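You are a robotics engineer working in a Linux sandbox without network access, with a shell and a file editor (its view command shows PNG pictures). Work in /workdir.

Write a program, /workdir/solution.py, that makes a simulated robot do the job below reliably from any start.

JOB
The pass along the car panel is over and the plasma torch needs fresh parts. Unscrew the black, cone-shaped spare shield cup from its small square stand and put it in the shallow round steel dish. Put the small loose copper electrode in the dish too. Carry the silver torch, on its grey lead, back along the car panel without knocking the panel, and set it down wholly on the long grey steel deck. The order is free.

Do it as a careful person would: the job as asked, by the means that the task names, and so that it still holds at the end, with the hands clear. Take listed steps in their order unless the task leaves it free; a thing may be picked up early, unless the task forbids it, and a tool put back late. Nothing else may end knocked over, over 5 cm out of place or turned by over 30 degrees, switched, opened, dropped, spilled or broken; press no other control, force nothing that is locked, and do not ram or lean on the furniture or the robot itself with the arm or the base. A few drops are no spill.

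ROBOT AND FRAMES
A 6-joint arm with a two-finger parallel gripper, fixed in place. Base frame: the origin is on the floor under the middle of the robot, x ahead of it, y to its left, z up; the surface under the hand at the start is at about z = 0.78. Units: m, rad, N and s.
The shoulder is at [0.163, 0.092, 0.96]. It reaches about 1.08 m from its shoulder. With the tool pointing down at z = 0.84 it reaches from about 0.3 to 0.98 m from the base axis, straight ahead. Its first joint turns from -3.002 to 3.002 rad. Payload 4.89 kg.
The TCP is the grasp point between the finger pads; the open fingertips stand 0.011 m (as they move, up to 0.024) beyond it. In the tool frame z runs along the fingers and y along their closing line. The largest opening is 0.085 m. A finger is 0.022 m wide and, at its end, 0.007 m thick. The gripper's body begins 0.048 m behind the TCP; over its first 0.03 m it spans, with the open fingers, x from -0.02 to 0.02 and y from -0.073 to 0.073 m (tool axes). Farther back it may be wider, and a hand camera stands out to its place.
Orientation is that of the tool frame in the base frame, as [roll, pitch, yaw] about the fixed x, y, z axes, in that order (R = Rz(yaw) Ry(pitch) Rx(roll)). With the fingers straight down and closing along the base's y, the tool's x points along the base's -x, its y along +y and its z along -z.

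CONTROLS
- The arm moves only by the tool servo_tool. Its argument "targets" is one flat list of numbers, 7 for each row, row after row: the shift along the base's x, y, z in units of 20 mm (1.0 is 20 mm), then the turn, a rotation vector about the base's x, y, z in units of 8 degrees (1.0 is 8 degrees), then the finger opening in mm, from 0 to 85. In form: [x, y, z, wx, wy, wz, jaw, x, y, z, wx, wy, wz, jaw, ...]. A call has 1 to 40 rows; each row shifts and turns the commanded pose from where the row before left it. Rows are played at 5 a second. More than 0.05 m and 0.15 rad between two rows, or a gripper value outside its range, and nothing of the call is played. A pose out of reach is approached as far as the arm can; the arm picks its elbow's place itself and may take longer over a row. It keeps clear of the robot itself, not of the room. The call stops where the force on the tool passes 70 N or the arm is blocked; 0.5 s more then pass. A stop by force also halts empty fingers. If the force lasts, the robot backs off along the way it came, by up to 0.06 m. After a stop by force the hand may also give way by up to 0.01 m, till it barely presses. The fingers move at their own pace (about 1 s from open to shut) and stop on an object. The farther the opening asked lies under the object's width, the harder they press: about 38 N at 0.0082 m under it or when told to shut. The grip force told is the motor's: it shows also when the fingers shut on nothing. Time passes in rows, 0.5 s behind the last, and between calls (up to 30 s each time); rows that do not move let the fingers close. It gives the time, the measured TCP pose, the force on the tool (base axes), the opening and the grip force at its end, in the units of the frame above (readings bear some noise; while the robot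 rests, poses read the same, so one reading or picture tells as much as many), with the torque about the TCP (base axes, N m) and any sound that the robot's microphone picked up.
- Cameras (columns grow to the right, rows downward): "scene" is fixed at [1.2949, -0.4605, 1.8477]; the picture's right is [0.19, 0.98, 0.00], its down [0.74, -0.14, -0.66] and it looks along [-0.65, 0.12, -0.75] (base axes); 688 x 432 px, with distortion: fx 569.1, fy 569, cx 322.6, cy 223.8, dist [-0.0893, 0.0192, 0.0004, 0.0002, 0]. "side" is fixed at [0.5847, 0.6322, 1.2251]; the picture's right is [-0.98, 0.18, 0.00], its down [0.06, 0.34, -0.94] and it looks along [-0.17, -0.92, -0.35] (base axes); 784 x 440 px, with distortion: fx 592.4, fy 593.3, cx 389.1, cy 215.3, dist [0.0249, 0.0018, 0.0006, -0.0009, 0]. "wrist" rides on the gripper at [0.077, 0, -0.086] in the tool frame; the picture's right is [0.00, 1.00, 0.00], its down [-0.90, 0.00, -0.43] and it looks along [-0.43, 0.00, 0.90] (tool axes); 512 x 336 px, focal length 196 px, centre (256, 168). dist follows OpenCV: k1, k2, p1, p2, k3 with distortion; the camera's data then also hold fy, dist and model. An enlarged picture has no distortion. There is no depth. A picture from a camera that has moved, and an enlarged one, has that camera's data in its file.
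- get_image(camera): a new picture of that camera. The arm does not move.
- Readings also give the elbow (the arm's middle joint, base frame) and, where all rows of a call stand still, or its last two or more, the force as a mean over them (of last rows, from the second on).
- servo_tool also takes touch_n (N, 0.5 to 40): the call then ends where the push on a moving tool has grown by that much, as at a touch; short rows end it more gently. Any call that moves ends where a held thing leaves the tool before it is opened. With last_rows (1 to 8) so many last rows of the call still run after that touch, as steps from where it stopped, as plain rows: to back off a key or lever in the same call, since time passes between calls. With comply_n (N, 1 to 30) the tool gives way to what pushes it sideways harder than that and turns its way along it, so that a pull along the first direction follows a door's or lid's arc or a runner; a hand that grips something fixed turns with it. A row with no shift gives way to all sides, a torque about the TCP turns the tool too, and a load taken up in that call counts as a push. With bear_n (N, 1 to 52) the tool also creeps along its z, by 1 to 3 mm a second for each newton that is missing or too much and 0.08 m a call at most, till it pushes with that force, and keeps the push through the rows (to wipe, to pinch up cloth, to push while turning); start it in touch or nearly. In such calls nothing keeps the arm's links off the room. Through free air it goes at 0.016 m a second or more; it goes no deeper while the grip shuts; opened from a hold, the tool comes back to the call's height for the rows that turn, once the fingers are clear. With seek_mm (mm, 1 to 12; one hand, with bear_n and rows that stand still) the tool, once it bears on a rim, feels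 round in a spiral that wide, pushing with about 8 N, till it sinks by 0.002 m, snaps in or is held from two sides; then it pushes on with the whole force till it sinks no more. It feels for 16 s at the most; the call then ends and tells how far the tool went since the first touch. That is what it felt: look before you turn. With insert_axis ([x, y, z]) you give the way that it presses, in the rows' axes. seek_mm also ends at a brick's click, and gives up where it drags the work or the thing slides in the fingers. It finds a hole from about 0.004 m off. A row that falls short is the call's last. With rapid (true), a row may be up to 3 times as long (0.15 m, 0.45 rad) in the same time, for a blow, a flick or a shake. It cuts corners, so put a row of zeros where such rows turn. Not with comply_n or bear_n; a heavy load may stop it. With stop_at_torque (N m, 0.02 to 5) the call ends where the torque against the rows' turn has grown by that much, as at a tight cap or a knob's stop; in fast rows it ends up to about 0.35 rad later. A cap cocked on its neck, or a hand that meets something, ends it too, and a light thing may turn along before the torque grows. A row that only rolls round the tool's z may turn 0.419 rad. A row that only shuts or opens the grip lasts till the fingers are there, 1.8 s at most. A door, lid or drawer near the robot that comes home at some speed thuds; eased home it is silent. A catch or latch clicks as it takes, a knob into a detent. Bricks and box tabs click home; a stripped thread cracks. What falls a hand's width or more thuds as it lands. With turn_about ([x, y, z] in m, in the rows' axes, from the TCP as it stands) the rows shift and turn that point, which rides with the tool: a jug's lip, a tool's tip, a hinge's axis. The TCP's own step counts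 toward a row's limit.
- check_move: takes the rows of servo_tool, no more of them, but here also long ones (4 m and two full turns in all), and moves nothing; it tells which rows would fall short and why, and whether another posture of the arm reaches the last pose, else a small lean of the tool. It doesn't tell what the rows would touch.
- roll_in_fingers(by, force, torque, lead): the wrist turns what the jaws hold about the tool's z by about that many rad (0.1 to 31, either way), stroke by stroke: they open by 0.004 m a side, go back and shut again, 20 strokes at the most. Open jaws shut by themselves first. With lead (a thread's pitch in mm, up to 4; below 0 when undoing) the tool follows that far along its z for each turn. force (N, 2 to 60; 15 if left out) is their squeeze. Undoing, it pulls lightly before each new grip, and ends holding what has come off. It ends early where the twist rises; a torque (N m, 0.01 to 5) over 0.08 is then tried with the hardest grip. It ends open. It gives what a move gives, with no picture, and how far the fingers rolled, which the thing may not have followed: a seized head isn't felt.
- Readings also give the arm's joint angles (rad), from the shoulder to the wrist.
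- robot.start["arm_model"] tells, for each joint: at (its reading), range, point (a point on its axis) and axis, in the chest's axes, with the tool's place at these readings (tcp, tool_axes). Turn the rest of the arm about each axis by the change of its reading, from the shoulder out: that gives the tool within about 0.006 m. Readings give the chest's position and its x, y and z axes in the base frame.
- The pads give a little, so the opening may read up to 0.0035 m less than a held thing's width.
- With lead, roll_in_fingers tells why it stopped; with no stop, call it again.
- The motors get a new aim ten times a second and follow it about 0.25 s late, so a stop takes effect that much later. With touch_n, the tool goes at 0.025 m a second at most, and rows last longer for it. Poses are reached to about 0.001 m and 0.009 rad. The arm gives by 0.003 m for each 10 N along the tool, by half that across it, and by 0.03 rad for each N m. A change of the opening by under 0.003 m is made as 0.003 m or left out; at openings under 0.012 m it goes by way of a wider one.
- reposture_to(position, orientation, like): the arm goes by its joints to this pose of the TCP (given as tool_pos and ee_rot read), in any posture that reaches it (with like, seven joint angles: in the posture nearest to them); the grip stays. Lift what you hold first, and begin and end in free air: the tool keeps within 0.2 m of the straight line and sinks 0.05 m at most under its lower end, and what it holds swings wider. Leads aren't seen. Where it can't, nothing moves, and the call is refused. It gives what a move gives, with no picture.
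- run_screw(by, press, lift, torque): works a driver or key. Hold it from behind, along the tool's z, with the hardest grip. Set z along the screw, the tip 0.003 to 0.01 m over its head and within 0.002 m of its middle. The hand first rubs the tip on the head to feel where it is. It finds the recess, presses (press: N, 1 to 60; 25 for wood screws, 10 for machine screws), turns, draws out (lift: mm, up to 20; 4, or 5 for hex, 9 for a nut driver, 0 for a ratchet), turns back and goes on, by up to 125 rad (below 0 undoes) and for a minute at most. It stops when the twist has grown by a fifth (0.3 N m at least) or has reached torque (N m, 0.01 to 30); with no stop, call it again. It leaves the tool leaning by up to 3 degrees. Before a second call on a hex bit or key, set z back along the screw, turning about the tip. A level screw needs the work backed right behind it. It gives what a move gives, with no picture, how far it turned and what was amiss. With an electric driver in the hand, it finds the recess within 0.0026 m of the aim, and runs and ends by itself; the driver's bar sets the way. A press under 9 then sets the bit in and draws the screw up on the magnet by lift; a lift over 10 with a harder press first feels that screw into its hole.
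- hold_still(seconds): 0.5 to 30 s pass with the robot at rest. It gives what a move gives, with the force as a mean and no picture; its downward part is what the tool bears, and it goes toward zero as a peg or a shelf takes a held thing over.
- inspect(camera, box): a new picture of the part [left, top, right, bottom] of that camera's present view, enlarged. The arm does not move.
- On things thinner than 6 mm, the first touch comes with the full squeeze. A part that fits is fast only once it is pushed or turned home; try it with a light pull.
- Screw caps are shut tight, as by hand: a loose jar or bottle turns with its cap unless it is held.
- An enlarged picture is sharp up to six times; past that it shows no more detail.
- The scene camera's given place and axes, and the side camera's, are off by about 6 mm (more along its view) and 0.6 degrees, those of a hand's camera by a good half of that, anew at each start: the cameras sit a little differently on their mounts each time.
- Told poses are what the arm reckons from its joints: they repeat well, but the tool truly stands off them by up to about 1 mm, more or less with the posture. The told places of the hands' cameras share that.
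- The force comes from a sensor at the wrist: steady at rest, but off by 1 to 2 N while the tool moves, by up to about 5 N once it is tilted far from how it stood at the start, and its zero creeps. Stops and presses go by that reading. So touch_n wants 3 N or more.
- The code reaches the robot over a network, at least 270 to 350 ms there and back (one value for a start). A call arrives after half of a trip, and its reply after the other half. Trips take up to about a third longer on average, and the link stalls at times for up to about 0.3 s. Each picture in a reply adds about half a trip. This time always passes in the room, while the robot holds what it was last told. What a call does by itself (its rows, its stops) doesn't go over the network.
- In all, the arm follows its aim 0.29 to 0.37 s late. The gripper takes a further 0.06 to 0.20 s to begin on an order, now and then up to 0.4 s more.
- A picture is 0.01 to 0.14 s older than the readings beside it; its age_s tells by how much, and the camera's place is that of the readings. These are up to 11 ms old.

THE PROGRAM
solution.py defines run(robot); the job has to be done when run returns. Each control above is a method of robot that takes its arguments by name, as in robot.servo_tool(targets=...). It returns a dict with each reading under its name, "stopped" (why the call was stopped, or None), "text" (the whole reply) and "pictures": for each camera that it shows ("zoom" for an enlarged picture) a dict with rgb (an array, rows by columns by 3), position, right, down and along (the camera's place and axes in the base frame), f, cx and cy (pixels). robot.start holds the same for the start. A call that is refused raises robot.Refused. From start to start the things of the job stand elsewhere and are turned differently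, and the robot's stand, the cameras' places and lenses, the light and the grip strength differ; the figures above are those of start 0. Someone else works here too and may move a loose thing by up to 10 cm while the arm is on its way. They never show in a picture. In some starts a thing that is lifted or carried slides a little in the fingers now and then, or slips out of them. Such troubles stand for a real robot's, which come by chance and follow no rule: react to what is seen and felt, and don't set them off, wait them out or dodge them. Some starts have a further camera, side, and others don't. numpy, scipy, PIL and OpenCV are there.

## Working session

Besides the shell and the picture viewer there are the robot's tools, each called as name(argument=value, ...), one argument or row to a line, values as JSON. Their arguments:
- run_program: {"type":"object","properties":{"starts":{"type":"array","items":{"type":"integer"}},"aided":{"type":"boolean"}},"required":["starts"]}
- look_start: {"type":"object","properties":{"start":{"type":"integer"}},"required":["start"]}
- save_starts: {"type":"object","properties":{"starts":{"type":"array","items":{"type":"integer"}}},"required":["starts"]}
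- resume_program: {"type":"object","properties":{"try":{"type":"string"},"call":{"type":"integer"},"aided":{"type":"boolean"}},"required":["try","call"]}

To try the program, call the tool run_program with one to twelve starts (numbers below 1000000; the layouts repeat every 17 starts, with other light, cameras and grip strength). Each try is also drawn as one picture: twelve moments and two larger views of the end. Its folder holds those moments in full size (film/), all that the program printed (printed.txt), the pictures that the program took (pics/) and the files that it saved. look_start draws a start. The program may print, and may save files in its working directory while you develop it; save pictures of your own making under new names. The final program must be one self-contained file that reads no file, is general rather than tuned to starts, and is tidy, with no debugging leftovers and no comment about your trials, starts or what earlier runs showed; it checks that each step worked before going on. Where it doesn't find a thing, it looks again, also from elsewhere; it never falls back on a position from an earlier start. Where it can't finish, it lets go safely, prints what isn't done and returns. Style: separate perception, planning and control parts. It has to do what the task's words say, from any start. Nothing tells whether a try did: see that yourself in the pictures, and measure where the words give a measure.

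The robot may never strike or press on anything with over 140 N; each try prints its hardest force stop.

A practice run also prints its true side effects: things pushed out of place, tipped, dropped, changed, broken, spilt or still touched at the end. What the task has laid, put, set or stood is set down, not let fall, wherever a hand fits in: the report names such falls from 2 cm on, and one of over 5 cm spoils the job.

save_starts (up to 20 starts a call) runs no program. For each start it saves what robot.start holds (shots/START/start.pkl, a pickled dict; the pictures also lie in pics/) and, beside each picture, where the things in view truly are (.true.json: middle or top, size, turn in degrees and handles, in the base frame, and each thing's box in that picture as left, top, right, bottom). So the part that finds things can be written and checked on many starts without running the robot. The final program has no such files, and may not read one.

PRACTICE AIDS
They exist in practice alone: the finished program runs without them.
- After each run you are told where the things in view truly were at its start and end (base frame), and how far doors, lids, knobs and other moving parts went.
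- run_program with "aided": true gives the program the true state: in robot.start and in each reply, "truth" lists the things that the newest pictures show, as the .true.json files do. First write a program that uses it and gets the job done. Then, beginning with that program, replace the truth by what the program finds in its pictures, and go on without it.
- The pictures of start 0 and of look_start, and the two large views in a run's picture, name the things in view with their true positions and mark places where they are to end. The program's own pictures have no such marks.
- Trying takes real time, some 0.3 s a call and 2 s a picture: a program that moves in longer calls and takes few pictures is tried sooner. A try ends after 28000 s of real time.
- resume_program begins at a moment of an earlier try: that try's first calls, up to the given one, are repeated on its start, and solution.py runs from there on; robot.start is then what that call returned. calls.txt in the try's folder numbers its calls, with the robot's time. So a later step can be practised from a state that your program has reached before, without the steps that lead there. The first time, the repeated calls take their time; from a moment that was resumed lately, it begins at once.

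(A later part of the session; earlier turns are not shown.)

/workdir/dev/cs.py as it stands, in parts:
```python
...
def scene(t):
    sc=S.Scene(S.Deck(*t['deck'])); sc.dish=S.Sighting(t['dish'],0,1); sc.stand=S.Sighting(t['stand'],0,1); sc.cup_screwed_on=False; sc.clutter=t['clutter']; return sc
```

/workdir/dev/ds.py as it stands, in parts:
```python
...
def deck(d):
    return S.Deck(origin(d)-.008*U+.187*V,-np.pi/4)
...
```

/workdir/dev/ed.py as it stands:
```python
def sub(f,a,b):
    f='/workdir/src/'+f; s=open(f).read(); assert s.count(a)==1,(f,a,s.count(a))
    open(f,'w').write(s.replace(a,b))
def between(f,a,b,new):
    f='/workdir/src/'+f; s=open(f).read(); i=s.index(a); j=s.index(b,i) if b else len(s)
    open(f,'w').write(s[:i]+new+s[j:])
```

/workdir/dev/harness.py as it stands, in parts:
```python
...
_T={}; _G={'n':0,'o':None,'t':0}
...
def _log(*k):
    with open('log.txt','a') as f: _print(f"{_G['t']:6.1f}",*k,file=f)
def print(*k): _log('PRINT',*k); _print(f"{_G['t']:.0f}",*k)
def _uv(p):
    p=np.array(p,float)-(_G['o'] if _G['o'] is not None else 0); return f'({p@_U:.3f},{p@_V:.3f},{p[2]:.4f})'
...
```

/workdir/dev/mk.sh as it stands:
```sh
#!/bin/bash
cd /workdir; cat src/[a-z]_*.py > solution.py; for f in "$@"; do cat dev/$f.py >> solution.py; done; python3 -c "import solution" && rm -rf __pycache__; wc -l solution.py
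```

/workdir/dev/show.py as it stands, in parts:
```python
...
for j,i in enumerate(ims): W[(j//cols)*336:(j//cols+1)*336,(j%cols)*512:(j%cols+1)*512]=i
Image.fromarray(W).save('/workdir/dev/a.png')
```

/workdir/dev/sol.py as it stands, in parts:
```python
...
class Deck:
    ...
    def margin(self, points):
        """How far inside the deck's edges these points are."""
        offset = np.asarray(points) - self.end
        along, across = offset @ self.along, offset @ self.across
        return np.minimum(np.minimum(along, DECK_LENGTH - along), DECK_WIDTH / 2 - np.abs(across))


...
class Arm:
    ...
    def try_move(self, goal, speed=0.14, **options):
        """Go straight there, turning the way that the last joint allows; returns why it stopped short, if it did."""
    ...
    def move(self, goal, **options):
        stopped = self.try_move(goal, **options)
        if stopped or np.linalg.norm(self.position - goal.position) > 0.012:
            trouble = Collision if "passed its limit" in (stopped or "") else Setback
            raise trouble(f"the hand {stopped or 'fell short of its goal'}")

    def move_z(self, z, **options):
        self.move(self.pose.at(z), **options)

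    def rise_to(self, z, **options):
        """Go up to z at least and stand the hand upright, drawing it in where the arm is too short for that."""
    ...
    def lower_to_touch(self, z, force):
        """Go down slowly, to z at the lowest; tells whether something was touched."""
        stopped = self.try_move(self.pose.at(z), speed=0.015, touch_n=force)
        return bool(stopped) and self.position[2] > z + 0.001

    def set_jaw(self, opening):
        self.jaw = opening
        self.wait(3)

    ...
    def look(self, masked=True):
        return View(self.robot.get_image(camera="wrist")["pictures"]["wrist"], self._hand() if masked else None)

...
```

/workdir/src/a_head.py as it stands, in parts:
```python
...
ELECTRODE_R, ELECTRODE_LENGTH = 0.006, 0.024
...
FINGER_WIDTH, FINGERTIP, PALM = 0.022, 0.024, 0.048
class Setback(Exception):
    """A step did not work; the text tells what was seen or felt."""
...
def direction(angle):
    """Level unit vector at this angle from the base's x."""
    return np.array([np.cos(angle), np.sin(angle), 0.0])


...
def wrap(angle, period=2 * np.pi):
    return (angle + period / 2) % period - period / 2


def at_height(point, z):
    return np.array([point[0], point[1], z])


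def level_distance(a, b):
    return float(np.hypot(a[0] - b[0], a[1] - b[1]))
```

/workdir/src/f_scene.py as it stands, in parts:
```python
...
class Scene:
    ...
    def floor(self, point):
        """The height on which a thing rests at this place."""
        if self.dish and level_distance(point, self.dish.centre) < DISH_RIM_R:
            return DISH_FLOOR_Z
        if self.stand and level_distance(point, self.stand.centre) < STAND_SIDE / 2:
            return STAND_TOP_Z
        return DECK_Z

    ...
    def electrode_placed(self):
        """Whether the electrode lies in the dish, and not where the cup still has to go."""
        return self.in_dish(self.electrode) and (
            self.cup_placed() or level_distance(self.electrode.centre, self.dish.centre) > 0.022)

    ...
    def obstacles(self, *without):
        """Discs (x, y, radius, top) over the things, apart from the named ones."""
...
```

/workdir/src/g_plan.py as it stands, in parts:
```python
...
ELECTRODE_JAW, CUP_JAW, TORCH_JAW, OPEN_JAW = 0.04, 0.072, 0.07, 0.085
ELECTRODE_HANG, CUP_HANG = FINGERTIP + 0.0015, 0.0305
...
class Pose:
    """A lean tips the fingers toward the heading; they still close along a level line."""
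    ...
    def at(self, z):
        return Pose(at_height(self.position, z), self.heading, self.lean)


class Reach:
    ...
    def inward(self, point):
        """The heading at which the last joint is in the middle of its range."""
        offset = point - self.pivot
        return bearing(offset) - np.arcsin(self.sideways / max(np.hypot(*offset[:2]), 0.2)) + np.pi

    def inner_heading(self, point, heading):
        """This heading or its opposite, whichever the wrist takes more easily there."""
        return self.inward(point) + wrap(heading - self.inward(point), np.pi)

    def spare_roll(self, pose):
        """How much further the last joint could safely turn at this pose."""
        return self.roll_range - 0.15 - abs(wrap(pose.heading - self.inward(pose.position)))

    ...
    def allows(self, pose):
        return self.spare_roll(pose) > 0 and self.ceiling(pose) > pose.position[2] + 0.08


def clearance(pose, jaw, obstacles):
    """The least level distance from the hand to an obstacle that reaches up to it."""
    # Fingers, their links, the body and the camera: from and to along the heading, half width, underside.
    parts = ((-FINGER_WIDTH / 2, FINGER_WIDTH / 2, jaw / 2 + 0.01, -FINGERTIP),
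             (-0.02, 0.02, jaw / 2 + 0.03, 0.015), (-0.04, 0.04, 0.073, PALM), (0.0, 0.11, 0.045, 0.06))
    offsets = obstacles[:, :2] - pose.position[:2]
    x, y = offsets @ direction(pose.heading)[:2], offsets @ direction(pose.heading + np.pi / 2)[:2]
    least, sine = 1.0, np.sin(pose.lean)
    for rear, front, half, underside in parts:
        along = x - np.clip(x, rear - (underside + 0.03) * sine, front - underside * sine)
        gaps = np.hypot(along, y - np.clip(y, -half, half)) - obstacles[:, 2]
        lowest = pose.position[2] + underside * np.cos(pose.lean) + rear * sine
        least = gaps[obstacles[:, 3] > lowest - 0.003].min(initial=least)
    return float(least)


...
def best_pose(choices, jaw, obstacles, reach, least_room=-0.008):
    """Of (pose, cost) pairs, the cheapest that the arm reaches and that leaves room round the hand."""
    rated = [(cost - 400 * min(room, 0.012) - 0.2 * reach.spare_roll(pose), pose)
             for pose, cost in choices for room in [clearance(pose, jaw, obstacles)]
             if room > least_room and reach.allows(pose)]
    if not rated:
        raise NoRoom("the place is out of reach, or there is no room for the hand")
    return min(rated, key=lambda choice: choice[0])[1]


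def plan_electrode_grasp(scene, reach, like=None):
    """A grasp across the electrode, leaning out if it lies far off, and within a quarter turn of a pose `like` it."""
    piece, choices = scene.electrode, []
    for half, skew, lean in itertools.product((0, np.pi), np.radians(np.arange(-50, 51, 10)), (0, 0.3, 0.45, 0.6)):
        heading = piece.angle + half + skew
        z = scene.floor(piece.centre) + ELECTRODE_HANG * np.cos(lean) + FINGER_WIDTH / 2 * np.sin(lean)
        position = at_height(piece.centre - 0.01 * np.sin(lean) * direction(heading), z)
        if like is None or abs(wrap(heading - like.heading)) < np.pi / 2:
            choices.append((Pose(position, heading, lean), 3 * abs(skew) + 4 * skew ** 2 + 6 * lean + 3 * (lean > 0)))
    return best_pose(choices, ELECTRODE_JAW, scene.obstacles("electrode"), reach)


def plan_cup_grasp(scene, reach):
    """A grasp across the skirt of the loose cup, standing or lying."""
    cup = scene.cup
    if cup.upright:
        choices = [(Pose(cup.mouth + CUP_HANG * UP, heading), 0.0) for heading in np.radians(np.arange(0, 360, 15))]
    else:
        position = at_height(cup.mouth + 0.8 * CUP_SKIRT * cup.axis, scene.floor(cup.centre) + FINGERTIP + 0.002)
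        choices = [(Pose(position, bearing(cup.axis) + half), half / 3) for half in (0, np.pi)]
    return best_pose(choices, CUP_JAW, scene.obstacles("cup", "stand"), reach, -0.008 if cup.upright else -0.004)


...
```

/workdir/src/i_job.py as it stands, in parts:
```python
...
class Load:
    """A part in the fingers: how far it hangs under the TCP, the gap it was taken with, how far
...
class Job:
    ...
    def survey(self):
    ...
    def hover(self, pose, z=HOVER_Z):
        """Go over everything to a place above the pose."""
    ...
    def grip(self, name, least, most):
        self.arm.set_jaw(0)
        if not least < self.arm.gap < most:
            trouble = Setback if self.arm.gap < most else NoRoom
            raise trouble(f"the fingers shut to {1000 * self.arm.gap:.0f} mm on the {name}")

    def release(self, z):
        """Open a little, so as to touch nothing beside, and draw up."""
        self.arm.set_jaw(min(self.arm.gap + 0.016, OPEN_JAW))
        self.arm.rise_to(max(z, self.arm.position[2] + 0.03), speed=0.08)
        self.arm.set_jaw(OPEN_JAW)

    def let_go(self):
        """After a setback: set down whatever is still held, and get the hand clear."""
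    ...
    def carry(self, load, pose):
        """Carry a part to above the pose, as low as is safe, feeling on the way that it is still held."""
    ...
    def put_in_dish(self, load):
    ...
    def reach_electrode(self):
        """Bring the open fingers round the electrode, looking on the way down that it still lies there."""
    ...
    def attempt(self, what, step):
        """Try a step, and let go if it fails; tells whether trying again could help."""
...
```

```bash
cd /workdir/dev; cat > /tmp/e3.py <<'EOF'
import sys; sys.path.insert(0,'/workdir/dev')
from ed import *
sub('g_plan.py','''    rated = [(cost - 400 * min(room, 0.012) - 0.2 * reach.spare_roll(pose), pose)''','''    rated = [(cost - 400 * min(room, 0.012) - 3000 * min(room, 0) - 0.2 * reach.spare_roll(pose), pose)''')
between('g_plan.py','def plan_electrode_grasp','def plan_cup_grasp','''def plan_electrode_grasp(scene, reach, like=None):
    """A grasp of the electrode, within a quarter turn of a pose `like` it.

    It is upright and across the electrode, unless the reach or a neighbour calls for a lean or for its ends.
    """
    piece, choices = scene.electrode, []
    skews = np.radians([*range(-50, 51, 10), 90])
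    for half, skew, lean in itertools.product((0, np.pi), skews, (0, 0.3, 0.45, 0.6)):
        heading = piece.angle + half + skew
        z = scene.floor(piece.centre) + ELECTRODE_HANG * np.cos(lean) + FINGER_WIDTH / 2 * np.sin(lean)
        position = at_height(piece.centre - 0.01 * np.sin(lean) * direction(heading), z)
        cost = min(3 * abs(skew) + 4 * skew ** 2, 7) + 6 * lean + 3 * (lean > 0)
        if like is None or abs(wrap(heading - like.heading)) < np.pi / 2:
            choices.append((Pose(position, heading, lean), cost))
    return best_pose(choices, ELECTRODE_JAW, scene.obstacles("electrode"), reach)


''')
EOF
python3 /tmp/e3.py
cat > ewk.py <<'EOF'


def _ewk(robot):
    job=Job(robot); arm=job.arm; job.survey(); sc=job.scene
    rng=np.random.default_rng(int(abs(robot.start['pictures']['wrist']['rgb'].sum()))%100000)
    P=lambda u,v:_G['o']+u*_U+v*_V
    def room(p,*w):
        o=sc.obstacles('electrode',*w); return (np.hypot(*(o[:,:2]-p[:2]).T)-o[:,2]).min()
    def take(kind):
        arm.look(); t=_T['spare electrode']; d=_T['steel parts dish']['centre']
        _log('CASE',kind,_uv(t['centre']),t['yaw'],t['tilt'],'r',round(level_distance(t['centre'],d),3))
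        sc.electrode=None
        for i in range(4):
            try:
                if not job.reach_electrode(): print(kind,'placed'); raise SystemExit
                lean=arm.pose.lean
                hang=ELECTRODE_HANG+ELECTRODE_LENGTH/2*np.sin(lean); sc.electrode=None
                job.grip('electrode',0.007,0.027); g=arm.gap; arm.rise_to(0.88,speed=0.04); arm.look()
                if arm.gap<0.006: raise Setback('lost')
                print(kind,'ok',i,'lean %.2f gap %.4f z %.3f'%(lean,g,_T['spare electrode']['centre'][2])); return Load('electrode',hang,arm.gap)
            except Setback as e: print(kind,e); job.let_go()
        raise SystemExit
    def put(load,p,h,lean=0.0):
        z=sc.floor(p)+ELECTRODE_HANG*np.cos(lean)+FINGER_WIDTH/2*np.sin(lean)+0.001
        pose=Pose(at_height(p-0.01*np.sin(lean)*direction(h),z),h,lean)
        job.hover(pose,0.90); arm.move(pose.at(z+0.012),touch_n=5); arm.lower_to_touch(z,4); job.release(0.93)
    def side(centre,r,w,square=None):
        for _ in range(500):
            a=rng.uniform(0,7) if square is None else square+np.pi/2*rng.integers(4); p=centre+r*direction(a)
            if sc.deck.margin(p)>0.04 and room(p,*w)>0.06 and room(p+0.06*direction(a))>0.045 and arm.reach.allows(Pose(at_height(p,.81),a+np.pi,0.5)): return p,a+np.pi
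    load=take('first')
    p=P(0.62,0.30); h=arm.reach.inward(p)+np.pi+rng.choice([-.4,.4])
    while not arm.reach.allows(Pose(at_height(p,.81),h,0.45)) or room(p)<0.05: p=p-0.01*_U
    put(load,p,h,0.45); load=take('far')
    s=side(sc.dish.centre,0.086,['dish'])
    if s: put(load,*s,0.5); load=take('radial')
    s=side(sc.stand.centre,0.056,['stand','cup'],sc.stand.angle)
    if s: put(load,*s,0.5); load=take('stand')
    put(load,sc.dish.centre,arm.reach.inward(sc.dish.centre)); load=take('middle')
    for _ in range(2000):
        p=P(rng.uniform(.2,.45),rng.uniform(.06,.3))
        if room(p)>0.08: break
    h=arm.reach.inward(p); put(load,p,h); arm.look(); t=_T['spare electrode']
    g=Pose(at_height(t['centre'],0.8055),arm.reach.inner_heading(p,np.radians(t['yaw']))); job.hover(g); arm.jaw=0.04; arm.move(g,touch_n=5); arm.set_jaw(0); print('endwise gap',arm.gap)
    s=side(sc.dish.centre,0.080,['dish'])
    if s: put(load,*s,0.55); load=take('tangential')
    job.attempt('put',lambda:job.put_in_dish(load)); print('RESULT',sc.electrode_placed())
def _run(r):
    try: _ewk(r)
    except SystemExit: pass
EOF
cd ..; dev/mk.sh harness ewk
```

```text
1673 solution.py
```

run_program(
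  starts=[1,3,5,10,12,14],
  aided=true,
)

```text
start 1: the program ran to its end; ended at 80 s after 36 calls; force stops 0; side effects: none; picture: runs/023_start1/film.png
truly, at the start (base frame, m): left cup stand middle [0.668, -0.039, 0.797], turned 135.0 degrees; spare shield cup middle [0.668, -0.039, 0.84], turned 135.0 degrees; steel parts dish middle [0.766, 0.053, 0.801], turned -49.0 degrees; spare electrode middle [0.83, -0.194, 0.785], turned -134.0 degrees; plasma torch middle [0.262, -0.6, 0.871], turned 133.0 degrees; steel deck top [1.103, -0.467, 0.78], turned 135.0 degrees; tape measure middle [0.615, 0.198, 0.813], turned -145.0 degrees
truly, at the end (base frame, m): left cup stand middle [0.668, -0.039, 0.797], turned 135.0 degrees; spare shield cup middle [0.668, -0.039, 0.84], turned 135.0 degrees; steel parts dish middle [0.766, 0.053, 0.801], turned -49.0 degrees; spare electrode middle [0.852, -0.239, 0.785], turned -65.0 degrees; plasma torch middle [0.262, -0.6, 0.871], turned 133.0 degrees; marker pen middle [1.223, -0.474, 0.789], turned 135.0 degrees; near right strap middle [0.589, -0.43, 0.805], turned to -0.0 degrees (shut 0.0, open 50.0); spanner middle [1.053, -0.601, 0.784], turned 141.0 degrees
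truly, parts that move: near right strap turns from 0 (shut) to 50 (open) degrees: -0 at the start, -0 to -0 on the way, -0 at the end
73 first ok 0 lean 0.00 gap 0.0124 z 0.859
n.py", line 1622, in run
    try: _run(_Robot(robot))
         ~~~~^^^^^^^^^^^^^^^
  File "solution.py", line 1672, in _run
    try: _ewk(r)
         ~~~~^^^
  File "solution.py", line 1657, in _ewk
    put(load,p,h,0.45); load=take('far')
    ~~~^^^^^^^^^^^^^^^
  File "solution.py", line 1649, in put
    job.hover(pose,0.90); arm.move(pose.at(z+0.012),touch_n=5); arm.lower_to_touch(z,4); job.release(0.93)
    ~~~~~~~~~^^^^^^^^^^^
  File "solution.py", line 1212, in hover
    arm.move(Pose(arm.reach.drawn_in(at_height(pose.position, arm.position[2])), pose.heading))
    ~~~~~~~~^^^^^^^^^^^^^^^^^^^^^^^^^^^^^^^^^^^^^^^^^^^^^^^^^^^^^^^^^^^^^^^^^^^^^^^^^^^^^^^^^^^
  File "solution.py", line 1034, in move
    raise trouble(f"the hand {stopped or 'fell short of its goal'}")
<run_path>.Setback: the hand stopped in row 19: the held thing left the tool; the commanded pose is now the measured one

start 3: the program ran to its end; ended at 146 s after 66 calls; force stops 0; side effects: electrode is still touched; picture: runs/023_start3/film.png
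truly, at the start (base frame, m): left cup stand middle [0.607, -0.1, 0.797], turned 135.0 degrees; spare shield cup middle [0.607, -0.1, 0.84], turned 135.0 degrees; steel parts dish middle [0.798, 0.037, 0.801], turned -40.0 degrees; spare electrode middle [0.772, -0.241, 0.785], turned -31.0 degrees; plasma torch middle [0.262, -0.6, 0.871], turned 133.0 degrees; steel deck top [1.103, -0.467, 0.78], turned 135.0 degrees; near right strap nut middle [0.562, -0.429, 0.812], turned 135.0 degrees; near right strap middle [0.589, -0.43, 0.805], turned to -0.0 degrees (shut 0.0, open 50.0)
truly, at the end (base frame, m): left cup stand middle [0.607, -0.1, 0.797], turned 135.0 degrees; spare shield cup middle [0.607, -0.1, 0.84], turned 135.0 degrees; steel parts dish middle [0.798, 0.038, 0.801], turned -39.0 degrees; spare electrode middle [0.746, -0.022, 0.827], turned -41.0 degrees; plasma torch middle [0.262, -0.6, 0.871], turned 133.0 degrees; tape measure middle [0.554, 0.137, 0.813], turned -145.0 degrees; near right strap middle [0.589, -0.43, 0.805], turned to -0.0 degrees (shut 0.0, open 50.0); near right strap nut middle [0.562, -0.429, 0.812], turned 135.0 degrees
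truly, parts that move: near right strap turns from 0 (shut) to 50 (open) degrees: -0 at the start, -0 to -0 on the way, -0 at the end; near left strap turns from 0 (shut) to 50 (open) degrees: 0 at the start, 0 to 0 on the way, 0 at the end
79 first ok 0 lean 0.00 gap 0.0124 z 0.859
130 far ok 0 lean 0.45 gap 0.0099 z 0.856
Traceback (most recent call last):
  File "solution.py", line 1622, in run
    try: _run(_Robot(robot))
         ~~~~^^^^^^^^^^^^^^^
  File "solution.py", line 1672, in _run
    try: _ewk(r)
         ~~~~^^^
  File "solution.py", line 1659, in _ewk
    if s: put(load,*s,0.5); load=take('radial')
          ~~~^^^^^^^^^^^^^
  File "solution.py", line 1649, in put
    job.hover(pose,0.90); arm.move(pose.at(z+0.012),touch_n=5); arm.lower_to_touch(z,4); job.release(0.93)
                          ~~~~~~~~^^^^^^^^^^^^^^^^^^^^^^^^^^^^
  File "solution.py", line 1034, in move
    raise trouble(f"the hand {stopped or 'fell short of its goal'}")
<run_path>.Setback: the hand stopped in row 3: the force on the tool changed by as much as was asked; the commanded pose now lies on the row's line, as far along as the tool got

start 5: the program ran to its end; ended at 131 s after 57 calls; force stops 0; side effects: electrode was dropped, not set down; spare electrode was let fall 9 cm into its place; picture: runs/023_start5/film.png
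truly, at the start (base frame, m): left cup stand middle [0.671, -0.204, 0.797], turned 135.0 degrees; spare shield cup middle [0.671, -0.204, 0.84], turned 135.0 degrees; steel parts dish middle [0.678, -0.042, 0.801], turned 135.0 degrees; spare electrode middle [0.918, -0.239, 0.785], turned 179.0 degrees; plasma torch middle [0.298, -0.636, 0.871], turned 133.0 degrees; steel deck top [1.138, -0.502, 0.78], turned 135.0 degrees; tape measure middle [0.618, 0.033, 0.813], turned -145.0 degrees
truly, at the end (base frame, m): left cup stand middle [0.671, -0.204, 0.797], turned 135.0 degrees; spare shield cup middle [0.671, -0.204, 0.84], turned 135.0 degrees; steel parts dish middle [0.678, -0.042, 0.801], turned 135.0 degrees; spare electrode middle [0.589, -0.125, 0.785], turned 72.0 degrees; plasma torch middle [0.298, -0.636, 0.871], turned 133.0 degrees; steel deck top [1.138, -0.502, 0.78], turned 135.0 degrees; tape measure middle [0.618, 0.033, 0.813], turned -145.0 degrees; near right strap nut middle [0.598, -0.465, 0.812], turned 135.0 degrees; near right strap middle [0.625, -0.466, 0.805], turned to -0.0 degrees (shut 0.0, open 50.0)
truly, parts that move: near right strap turns from 0 (shut) to 50 (open) degrees: -0 at the start, -0 to -0 on the way, -0 at the end
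68 first ok 0 lean 0.00 gap 0.0129 z 0.860
119 far ok 0 lean 0.45 gap 0.0101 z 0.860
 1622, in run
    try: _run(_Robot(robot))
         ~~~~^^^^^^^^^^^^^^^
  File "solution.py", line 1672, in _run
    try: _ewk(r)
         ~~~~^^^
  File "solution.py", line 1659, in _ewk
    if s: put(load,*s,0.5); load=take('radial')
          ~~~^^^^^^^^^^^^^
  File "solution.py", line 1649, in put
    job.hover(pose,0.90); arm.move(pose.at(z+0.012),touch_n=5); arm.lower_to_touch(z,4); job.release(0.93)
    ~~~~~~~~~^^^^^^^^^^^
  File "solution.py", line 1212, in hover
    arm.move(Pose(arm.reach.drawn_in(at_height(pose.position, arm.position[2])), pose.heading))
    ~~~~~~~~^^^^^^^^^^^^^^^^^^^^^^^^^^^^^^^^^^^^^^^^^^^^^^^^^^^^^^^^^^^^^^^^^^^^^^^^^^^^^^^^^^^
  File "solution.py", line 1034, in move
    raise trouble(f"the hand {stopped or 'fell short of its goal'}")
<run_path>.Setback: the hand stopped in row 37: the held thing left the tool; the commanded pose is now the measured one

start 10: the program ran to its end; ended at 122 s after 59 calls; force stops 0; side effects: electrode is still touched; picture: runs/023_start10/film.png
truly, at the start (base frame, m): left cup stand middle [0.574, -0.133, 0.797], turned 135.0 degrees; spare shield cup middle [0.574, -0.133, 0.84], turned 135.0 degrees; steel parts dish middle [0.581, 0.03, 0.801], turned 135.0 degrees; spare electrode middle [0.774, 0.048, 0.785], turned 163.0 degrees; plasma torch middle [0.227, -0.636, 0.871], turned 133.0 degrees; steel deck top [1.068, -0.502, 0.78], turned 135.0 degrees; shield cup middle [0.309, -0.558, 0.809], turned 133.0 degrees; near right strap nut middle [0.527, -0.465, 0.812], turned 135.0 degrees; near right strap middle [0.554, -0.466, 0.805], turned to -0.0 degrees (shut 0.0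, open 50.0)
truly, at the end (base frame, m): left cup stand middle [0.574, -0.133, 0.797], turned 135.0 degrees; spare shield cup middle [0.574, -0.133, 0.84], turned 135.0 degrees; steel parts dish middle [0.581, 0.03, 0.801], turned 135.0 degrees; spare electrode middle [0.654, -0.007, 0.826], turned 77.0 degrees; plasma torch middle [0.227, -0.636, 0.871], turned 133.0 degrees; steel deck top [1.068, -0.502, 0.78], turned 135.0 degrees; tape measure middle [0.521, 0.104, 0.813], turned -145.0 degrees
truly, parts that move: near right strap turns from 0 (shut) to 50 (open) degrees: -0 at the start, -0 to -0 on the way, -0 at the end
62 first ok 0 lean 0.00 gap 0.0128 z 0.860
108 far ok 0 lean 0.30 gap 0.0099 z 0.856
Traceback (most recent call last):
  File "solution.py", line 1622, in run
    try: _run(_Robot(robot))
         ~~~~^^^^^^^^^^^^^^^
  File "solution.py", line 1672, in _run
    try: _ewk(r)
         ~~~~^^^
  File "solution.py", line 1659, in _ewk
    if s: put(load,*s,0.5); load=take('radial')
          ~~~^^^^^^^^^^^^^
  File "solution.py", line 1649, in put
    job.hover(pose,0.90); arm.move(pose.at(z+0.012),touch_n=5); arm.lower_to_touch(z,4); job.release(0.93)
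                          ~~~~~~~~^^^^^^^^^^^^^^^^^^^^^^^^^^^^
  File "solution.py", line 1034, in move
    raise trouble(f"the hand {stopped or 'fell short of its goal'}")
<run_path>.Setback: the hand stopped in row 3: the force on the tool changed by as much as was asked; the commanded pose now lies on the row's line, as far along as the tool got

start 12: the program ran to its end; ended at 132 s after 70 calls; force stops 0; side effects: none; picture: runs/023_start12/film.png
truly, at the start (base frame, m): left cup stand middle [0.646, -0.179, 0.797], turned 135.0 degrees; spare shield cup middle [0.646, -0.179, 0.84], turned 135.0 degrees; steel parts dish middle [0.653, -0.016, 0.801], turned 135.0 degrees; spare electrode middle [0.782, -0.03, 0.785], turned 95.0 degrees; plasma torch middle [0.298, -0.636, 0.871], turned 133.0 degrees; steel deck top [1.138, -0.502, 0.78], turned 135.0 degrees; near right strap nut middle [0.598, -0.465, 0.812], turned 135.0 degrees
truly, at the end (base frame, m): left cup stand middle [0.646, -0.179, 0.797], turned 135.0 degrees; spare shield cup middle [0.646, -0.179, 0.84], turned 135.0 degrees; steel parts dish middle [0.653, -0.016, 0.801], turned 135.0 degrees; spare electrode middle [1.102, -0.239, 0.785], turned -123.0 degrees; plasma torch middle [0.298, -0.636, 0.871], turned 133.0 degrees; steel deck top [1.138, -0.502, 0.78], turned 135.0 degrees
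truly, parts that move: near right strap turns from 0 (shut) to 50 (open) degrees: -0 at the start, -0 to -0 on the way, -0 at the end
61 first ok 0 lean 0.00 gap 0.0128 z 0.859
101 far the place is out of reach, or there is no room for the hand
110 far the place is out of reach, or there is no room for the hand
117 far the place is out of reach, or there is no room for the hand
124 far the place is out of reach, or there is no room for the hand

start 14: the program ran to its end; ended at 135 s after 63 calls; force stops 0; side effects: electrode is still touched; parts dish is still touched; picture: runs/023_start14/film.png
truly, at the start (base frame, m): left cup stand middle [0.71, 0.003, 0.797], turned 135.0 degrees; spare shield cup middle [0.71, 0.003, 0.84], turned 135.0 degrees; steel parts dish middle [0.757, 0.149, 0.801], turned -138.0 degrees; spare electrode middle [0.935, 0.025, 0.785], turned -11.0 degrees; plasma torch middle [0.298, -0.565, 0.871], turned 133.0 degrees; steel deck top [1.138, -0.431, 0.78], turned 135.0 degrees; tape measure middle [0.657, 0.24, 0.813], turned -145.0 degrees
truly, at the end (base frame, m): left cup stand middle [0.71, 0.003, 0.797], turned 135.0 degrees; spare shield cup middle [0.71, 0.003, 0.84], turned 135.0 degrees; steel parts dish middle [0.757, 0.149, 0.801], turned -138.0 degrees; spare electrode middle [0.815, 0.086, 0.819], turned -135.0 degrees; plasma torch middle [0.298, -0.565, 0.871], turned 133.0 degrees; steel deck top [1.138, -0.431, 0.78], turned 135.0 degrees; tape measure middle [0.657, 0.24, 0.813], turned -145.0 degrees
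truly, parts that move: near right strap turns from 0 (shut) to 50 (open) degrees: -0 at the start, -0 to -0 on the way, -0 at the end
73 first ok 0 lean 0.00 gap 0.0129 z 0.859
120 far ok 0 lean 0.45 gap 0.0123 z 0.860
Traceback (most recent call last):
  File "solution.py", line 1622, in run
    try: _run(_Robot(robot))
         ~~~~^^^^^^^^^^^^^^^
  File "solution.py", line 1672, in _run
    try: _ewk(r)
         ~~~~^^^
  File "solution.py", line 1659, in _ewk
    if s: put(load,*s,0.5); load=take('radial')
          ~~~^^^^^^^^^^^^^
  File "solution.py", line 1649, in put
    job.hover(pose,0.90); arm.move(pose.at(z+0.012),touch_n=5); arm.lower_to_touch(z,4); job.release(0.93)
                          ~~~~~~~~^^^^^^^^^^^^^^^^^^^^^^^^^^^^
  File "solution.py", line 1034, in move
    raise trouble(f"the hand {stopped or 'fell short of its goal'}")
<run_path>.Setback: the hand stopped in row 3: the force on the tool changed by as much as was asked; the commanded pose now lies on the row's line, as far along as the tool got
```

```bash
cd /workdir/dev; cat > /tmp/e4.py <<'EOF'
import sys; sys.path.insert(0,'/workdir/dev')
from ed import *
between('g_plan.py','def plan_electrode_grasp','def plan_cup_grasp','''def plan_electrode_grasp(scene, reach, like=None):
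    """A grasp of the electrode, within a quarter turn of a pose `like` it.

    It is upright and across the middle; it leans if the place is far off, and makes way for a close neighbour.
    """
    piece, choices = scene.electrode, []
    stances = [(0, 0, 0), (0, 0.007, 4)] + [(lean, 0.01 * np.sin(lean), 3 + 6 * lean) for lean in (0.3, 0.45, 0.6)]
    for half, skew, (lean, back, cost) in itertools.product((0, np.pi), np.radians([*range(-50, 51, 10), 90]), stances):
        heading = piece.angle + half + skew
        z = scene.floor(piece.centre) + ELECTRODE_HANG * np.cos(lean) + FINGER_WIDTH / 2 * np.sin(lean)
        if like is None or abs(wrap(heading - like.heading)) < np.pi / 2:
            choices.append((Pose(at_height(piece.centre - back * direction(heading), z), heading, lean),
                            cost + min(3 * abs(skew) + 4 * skew ** 2, 7)))
    return best_pose(choices, ELECTRODE_JAW, scene.obstacles("electrode"), reach)


''')
sub('g_plan.py','''(-0.02, 0.02, jaw / 2 + 0.03, 0.015)''','''(-0.014, 0.014, jaw / 2 + 0.03, 0.015)''')
sub('g_plan.py','''(-0.04, 0.04, 0.073, PALM), (0.0, 0.11, 0.045, 0.06))''','''(-0.02, 0.02, jaw / 2 + 0.03, 0.025),
             (-0.04, 0.04, 0.073, PALM), (0.0, 0.11, 0.045, 0.06))''')
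sub('g_plan.py','''# Fingers, their links, the body and the camera:''','''# Fingers, two links, the body and the camera:''')
EOF
python3 /tmp/e4.py
python3 - <<'EOF'
s=open('ewk.py').read()
i=s.index("    load=take('first')"); j=s.index("    job.attempt('put'")
s=s[:i]+'''    load=take('first')
    def nudge(load,centre,r,w,turn,square=None):
        for _ in range(800):
            a=rng.uniform(0,7) if square is None else square+np.pi/2*rng.integers(4); p=centre+(r+0.035)*direction(a)
            if sc.deck.margin(p+0.03*direction(a))>0.02 and room(p-0.03*direction(a),*w)>0.05 and room(p+0.03*direction(a))>0.045 and arm.reach.allows(Pose(at_height(p+0.03*direction(a),.86),arm.reach.inward(p))): break
        else: return False
        pose=Pose(at_height(p,0.8065),arm.reach.inner_heading(p,a+turn)); job.carry(load,pose); arm.lower_to_touch(0.8065,4); job.release(0.88)
        h=arm.reach.inner_heading(p,a+np.pi/2); half=0.012*abs(np.cos(turn))+0.006*abs(np.sin(turn))+0.007
        arm.move(Pose(at_height(p+(half+0.008)*direction(a),0.88),h)); arm.set_jaw(0); arm.move_z(0.8065,touch_n=5)
        arm.try_move(Pose(at_height(centre+(r+half)*direction(a),0.8065),h),speed=0.02,touch_n=4); arm.move(Pose(arm.position+0.01*direction(a),h)); arm.rise_to(0.93); arm.set_jaw(OPEN_JAW)
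        return True
    for kind,c,r,w,turn,sq in (('radial',sc.dish.centre,0.083,['dish'],0,None),('tangential',sc.dish.centre,0.086,['dish'],np.pi/2,None),('skew',sc.dish.centre,0.085,['dish'],0.8,None),('stand',sc.stand.centre,0.044,['stand','cup'],np.pi/2,sc.stand.angle)):
        try:
            if not nudge(load,c,r,w,turn,sq): continue
        except Setback as e: print('placing',kind,e); job.let_go()
        load=take(kind)
    pose=Pose(at_height(sc.dish.centre,0.82),arm.heading); job.carry(load,pose); arm.lower_to_touch(0.81,4); job.release(0.9); load=take('middle')
'''+s[j:]
s=s.replace("print(kind,'ok',i,'lean %.2f gap %.4f z %.3f'%(lean,g,_T['spare electrode']['centre'][2]))","print(kind,'ok',i,'r %.3f lean %.2f gap %.4f z %.3f'%(level_distance(t['centre'],d),lean,g,_T['spare electrode']['centre'][2]))")
open('ewk.py','w').write(s)
EOF
cd ..; dev/mk.sh harness ewk
```

```text
1674 solution.py
```

run_program(
  starts=[3,5,10,12,14,16],
  aided=true,
)

```text
start 3: the program ran to its end; ended at 193 s after 91 calls; force stops 0; side effects: none; picture: runs/024_start3/film.png
truly, at the start (base frame, m): left cup stand middle [0.607, -0.1, 0.797], turned 135.0 degrees; spare shield cup middle [0.607, -0.1, 0.84], turned 135.0 degrees; steel parts dish middle [0.798, 0.037, 0.801], turned -40.0 degrees; spare electrode middle [0.772, -0.241, 0.785], turned -31.0 degrees; plasma torch middle [0.262, -0.6, 0.871], turned 133.0 degrees; steel deck top [1.103, -0.467, 0.78], turned 135.0 degrees; near right strap nut middle [0.562, -0.429, 0.812], turned 135.0 degrees; near right strap middle [0.589, -0.43, 0.805], turned to -0.0 degrees (shut 0.0, open 50.0)
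truly, at the end (base frame, m): left cup stand middle [0.607, -0.1, 0.797], turned 135.0 degrees; spare shield cup middle [0.607, -0.1, 0.84], turned 135.0 degrees; steel parts dish middle [0.798, 0.038, 0.801], turned -39.0 degrees; spare electrode middle [0.748, -0.018, 0.785], turned -43.0 degrees; plasma torch middle [0.262, -0.6, 0.871], turned 133.0 degrees; tape measure middle [0.554, 0.137, 0.813], turned -145.0 degrees
truly, parts that move: near right strap turns from 0 (shut) to 50 (open) degrees: -0 at the start, -0 to -0 on the way, -0 at the end; near left strap turns from 0 (shut) to 50 (open) degrees: 0 at the start, 0 to 0 on the way, 0 at the end
63 first ok 0 r 0.279 lean 0.00 gap 0.0127 z 0.860
138 radial the hand stopped in row 4: the force on the tool changed by as much as was asked; the commanded pose now lies on the row's line, as far along as the tool got
153 radial the hand stopped in row 4: the force on the tool changed by as much as was asked; the commanded pose now lies on the row's line, as far along as the tool got
169 radial the hand stopped in row 4: the force on the tool changed by as much as was asked; the commanded pose now lies on the row's line, as far along as the tool got
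184 radial the hand stopped in row 4: the force on the tool changed by as much as was asked; the commanded pose now lies on the row's line, as far along as the tool got

start 5: the program ran to its end; ended at 338 s after 156 calls; force stops 0; side effects: none; picture: runs/024_start5/film.png
truly, at the start (base frame, m): left cup stand middle [0.671, -0.204, 0.797], turned 135.0 degrees; spare shield cup middle [0.671, -0.204, 0.84], turned 135.0 degrees; steel parts dish middle [0.678, -0.042, 0.801], turned 135.0 degrees; spare electrode middle [0.918, -0.239, 0.785], turned 179.0 degrees; plasma torch middle [0.298, -0.636, 0.871], turned 133.0 degrees; steel deck top [1.138, -0.502, 0.78], turned 135.0 degrees; tape measure middle [0.618, 0.033, 0.813], turned -145.0 degrees
truly, at the end (base frame, m): left cup stand middle [0.666, -0.199, 0.797], turned 135.0 degrees; spare shield cup middle [0.666, -0.199, 0.84], turned 135.0 degrees; steel parts dish middle [0.678, -0.042, 0.801], turned 135.0 degrees; spare electrode middle [0.701, -0.239, 0.785], turned 125.0 degrees; plasma torch middle [0.298, -0.636, 0.871], turned 133.0 degrees; steel deck top [1.138, -0.502, 0.78], turned 135.0 degrees
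truly, parts that move: near right strap turns from 0 (shut) to 50 (open) degrees: -0 at the start, -0 to -0 on the way, -0 at the end
69 first ok 0 r 0.310 lean 0.00 gap 0.0123 z 0.860
144 radial ok 0 r 0.106 lean 0.00 gap 0.0129 z 0.860
207 tangential ok 0 r 0.098 lean 0.00 gap 0.0241 z 0.859
265 skew ok 0 r 0.093 lean 0.00 gap 0.0129 z 0.859
310 stand the place is out of reach, or there is no room for the hand
318 stand the place is out of reach, or there is no room for the hand
325 stand the place is out of reach, or there is no room for the hand
332 stand the place is out of reach, or there is no room for the hand

start 10: the program ran to its end; ended at 375 s after 215 calls; force stops 0; side effects: none; picture: runs/024_start10/film.png
truly, at the start (base frame, m): left cup stand middle [0.574, -0.133, 0.797], turned 135.0 degrees; spare shield cup middle [0.574, -0.133, 0.84], turned 135.0 degrees; steel parts dish middle [0.581, 0.03, 0.801], turned 135.0 degrees; spare electrode middle [0.774, 0.048, 0.785], turned 163.0 degrees; plasma torch middle [0.227, -0.636, 0.871], turned 133.0 degrees; steel deck top [1.068, -0.502, 0.78], turned 135.0 degrees; shield cup middle [0.309, -0.558, 0.809], turned 133.0 degrees; near right strap nut middle [0.527, -0.465, 0.812], turned 135.0 degrees; near right strap middle [0.554, -0.466, 0.805], turned to -0.0 degrees (shut 0.0, open 50.0)
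truly, at the end (base frame, m): left cup stand middle [0.574, -0.133, 0.797], turned 135.0 degrees; spare shield cup middle [0.574, -0.133, 0.84], turned 135.0 degrees; steel parts dish middle [0.581, 0.03, 0.801], turned 135.0 degrees; spare electrode middle [0.652, -0.006, 0.785], turned 61.0 degrees; plasma torch middle [0.227, -0.636, 0.871], turned 133.0 degrees; steel deck top [1.068, -0.502, 0.78], turned 135.0 degrees; tape measure middle [0.521, 0.104, 0.813], turned -145.0 degrees
truly, parts that move: near right strap turns from 0 (shut) to 50 (open) degrees: -0 at the start, -0 to -0 on the way, -0 at the end
73 first ok 0 r 0.194 lean 0.00 gap 0.0128 z 0.859
169 radial the electrode does not stay in place
226 radial the electrode does not stay in place
287 radial the electrode does not stay in place
367 radial the electrode does not stay in place

start 12: the program ran to its end; ended at 265 s after 136 calls; force stops 0; side effects: none; picture: runs/024_start12/film.png
truly, at the start (base frame, m): left cup stand middle [0.646, -0.179, 0.797], turned 135.0 degrees; spare shield cup middle [0.646, -0.179, 0.84], turned 135.0 degrees; steel parts dish middle [0.653, -0.016, 0.801], turned 135.0 degrees; spare electrode middle [0.782, -0.03, 0.785], turned 95.0 degrees; plasma torch middle [0.298, -0.636, 0.871], turned 133.0 degrees; steel deck top [1.138, -0.502, 0.78], turned 135.0 degrees; near right strap nut middle [0.598, -0.465, 0.812], turned 135.0 degrees
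truly, at the end (base frame, m): left cup stand middle [0.646, -0.179, 0.797], turned 135.0 degrees; spare shield cup middle [0.646, -0.179, 0.84], turned 135.0 degrees; steel parts dish middle [0.657, -0.019, 0.801], turned 137.0 degrees; spare electrode middle [0.731, -0.045, 0.785], turned 133.0 degrees; plasma torch middle [0.298, -0.636, 0.871], turned 133.0 degrees; steel deck top [1.138, -0.502, 0.78], turned 135.0 degrees; tape measure middle [0.592, 0.058, 0.813], turned -145.0 degrees; near right strap middle [0.625, -0.466, 0.805], turned to -0.0 degrees (shut 0.0, open 50.0)
truly, parts that move: near right strap turns from 0 (shut) to 50 (open) degrees: -0 at the start, -0 to -0 on the way, -0 at the end
62 first ok 0 r 0.130 lean 0.00 gap 0.0128 z 0.859
128 radial ok 0 r 0.112 lean 0.00 gap 0.0124 z 0.860
175 tangential the hand stopped in row 1: the force on the tool changed by as much as was asked; the commanded pose now lies on the row's line, as far along as the tool got
193 tangential the hand stopped in row 4: the force on the tool changed by as much as was asked; the commanded pose now lies on the row's line, as far along as the tool got
225 tangential the hand stopped in row 4: the force on the tool changed by as much as was asked; the commanded pose now lies on the row's line, as far along as the tool got
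257 tangential the hand stopped in row 4: the force on the tool changed by as much as was asked; the commanded pose now lies on the row's line, as far along as the tool got

start 14: the program ran to its end; ended at 249 s after 165 calls; force stops 0; side effects: none; picture: runs/024_start14/film.png
truly, at the start (base frame, m): left cup stand middle [0.71, 0.003, 0.797], turned 135.0 degrees; spare shield cup middle [0.71, 0.003, 0.84], turned 135.0 degrees; steel parts dish middle [0.757, 0.149, 0.801], turned -138.0 degrees; spare electrode middle [0.935, 0.025, 0.785], turned -11.0 degrees; plasma torch middle [0.298, -0.565, 0.871], turned 133.0 degrees; steel deck top [1.138, -0.431, 0.78], turned 135.0 degrees; tape measure middle [0.657, 0.24, 0.813], turned -145.0 degrees
truly, at the end (base frame, m): left cup stand middle [0.71, 0.003, 0.797], turned 135.0 degrees; spare shield cup middle [0.71, 0.003, 0.84], turned 135.0 degrees; steel parts dish middle [0.757, 0.149, 0.801], turned -138.0 degrees; spare electrode middle [0.808, 0.092, 0.785], turned -134.0 degrees; plasma torch middle [0.298, -0.565, 0.871], turned 133.0 degrees; steel deck top [1.138, -0.431, 0.78], turned 135.0 degrees; tape measure middle [0.657, 0.24, 0.813], turned -145.0 degrees
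truly, parts that move: near right strap turns from 0 (shut) to 50 (open) degrees: -0 at the start, -0 to -0 on the way, -0 at the end
74 first ok 0 r 0.217 lean 0.00 gap 0.0129 z 0.860
142 radial the electrode does not stay in place
175 radial the electrode does not stay in place
209 radial the electrode does not stay in place
242 radial the electrode does not stay in place

start 16: the program ran to its end; ended at 974 s after 594 calls; force stops 0; side effects: none; picture: runs/024_start16/film.png
truly, at the start (base frame, m): left cup stand middle [0.648, -0.129, 0.797], turned 135.0 degrees; spare shield cup middle [0.648, -0.129, 0.84], turned 135.0 degrees; steel parts dish middle [0.73, 0.071, 0.801], turned -124.0 degrees; spare electrode middle [0.608, 0.02, 0.785], turned 82.0 degrees; plasma torch middle [0.298, -0.636, 0.871], turned 133.0 degrees; steel deck top [1.138, -0.502, 0.78], turned 135.0 degrees
truly, at the end (base frame, m): left cup stand middle [0.648, -0.129, 0.797], turned 135.0 degrees; spare shield cup middle [0.648, -0.129, 0.84], turned 135.0 degrees; steel parts dish middle [0.73, 0.071, 0.801], turned -124.0 degrees; spare electrode middle [0.667, 0.08, 0.786], turned 7.0 degrees; plasma torch middle [0.298, -0.636, 0.871], turned 133.0 degrees; steel deck top [1.138, -0.502, 0.78], turned 135.0 degrees; tape measure middle [0.595, 0.108, 0.813], turned -145.0 degrees
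truly, parts that move: near right strap turns from 0 (shut) to 50 (open) degrees: -0 at the start, -0 to -0 on the way, -0 at the end; near left strap turns from 0 (shut) to 50 (open) degrees: 0 at the start, 0 to 0 on the way, 0 at the end
63 first ok 0 r 0.132 lean 0.00 gap 0.0129 z 0.859
66 placing radial the hand stopped in row 5: the held thing left the tool; the commanded pose is now the measured one
297 radial the electrode does not stay in place
522 radial the electrode does not stay in place
746 radial the electrode does not stay in place
967 radial the electrode does not stay in place
```

```bash
cd /workdir; cat dev/show.py; awk '$1>62 && $1<135' runs/024_start16/log.txt | grep -v "   \. " | cut -c1-150 | head -40
```

```text
import sys,pickle,numpy as np,cv2
from PIL import Image
d=sys.argv[1]; ns=[int(x) for x in sys.argv[2].split(',')]; cols=int(sys.argv[3]) if len(sys.argv)>3 else 3
ims=[]
for n in ns:
    r=pickle.load(open(f'/workdir/runs/{d}/{n:02d}_p.pkl','rb')); im=np.array(list(r['pictures'].values())[0]['rgb']).astype(np.uint8)
    im=cv2.resize(im,(512,336),interpolation=cv2.INTER_AREA); cv2.putText(im,str(n),(5,20),0,0.7,(255,255,0),2); ims.append(im)
W=np.zeros((336*((len(ims)+cols-1)//cols),512*cols,3),np.uint8)
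for j,i in enumerate(ims): W[(j//cols)*336:(j//cols+1)*336,(j%cols)*512:(j%cols+1)*512]=i
Image.fromarray(W).save('/workdir/dev/a.png')
  62.8    pic 13 get_image
  62.8 PRINT first ok 0 r 0.132 lean 0.00 gap 0.0129 z 0.859
  66.5 PRINT placing radial the hand stopped in row 5: the held thing left the tool; the commanded pose is now the measured one
  66.5 let_go
  74.4    pic 14 get_image
  74.4 CASE radial (0.105,0.268,0.7860) 7.0 12 r 0.064
  74.4 search electrode
  76.3    pic 15 get_image
  76.3   find_electrode None 0.0s
  83.3    pic 16 get_image
  86.8    pic 17 get_image
  86.8   find_electrode None 0.0s
  90.5    pic 18 get_image
  93.3    pic 19 get_image
  96.1    pic 20 get_image
  98.1    pic 21 get_image
 104.8    pic 22 get_image
 106.8    pic 23 get_image
 109.6    pic 24 get_image
 112.5    pic 25 get_image
 112.5   find_electrode (0.105,0.260,0.7990) a-85 s0.14 err8.0 [true (0.105,0.268,0.7860) y7.0 t12] 0.0s
 112.5   plan_electrode_grasp (0.105,0.260,0.8185) h115 0.0s
 118.1    pic 26 inspect
 118.1   find_electrode None 0.0s
 118.1 search electrode
 120.2    pic 27 get_image
 120.2   find_electrode None 0.0s
 126.5    pic 28 get_image
 129.9    pic 29 get_image
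 129.9   find_electrode None 0.0s
 133.7    pic 30 get_image
```

```bash
cd /workdir; python3 dev/show.py 024_start16 14,17,18,19,25,26 3
```

```text
(no output)
```

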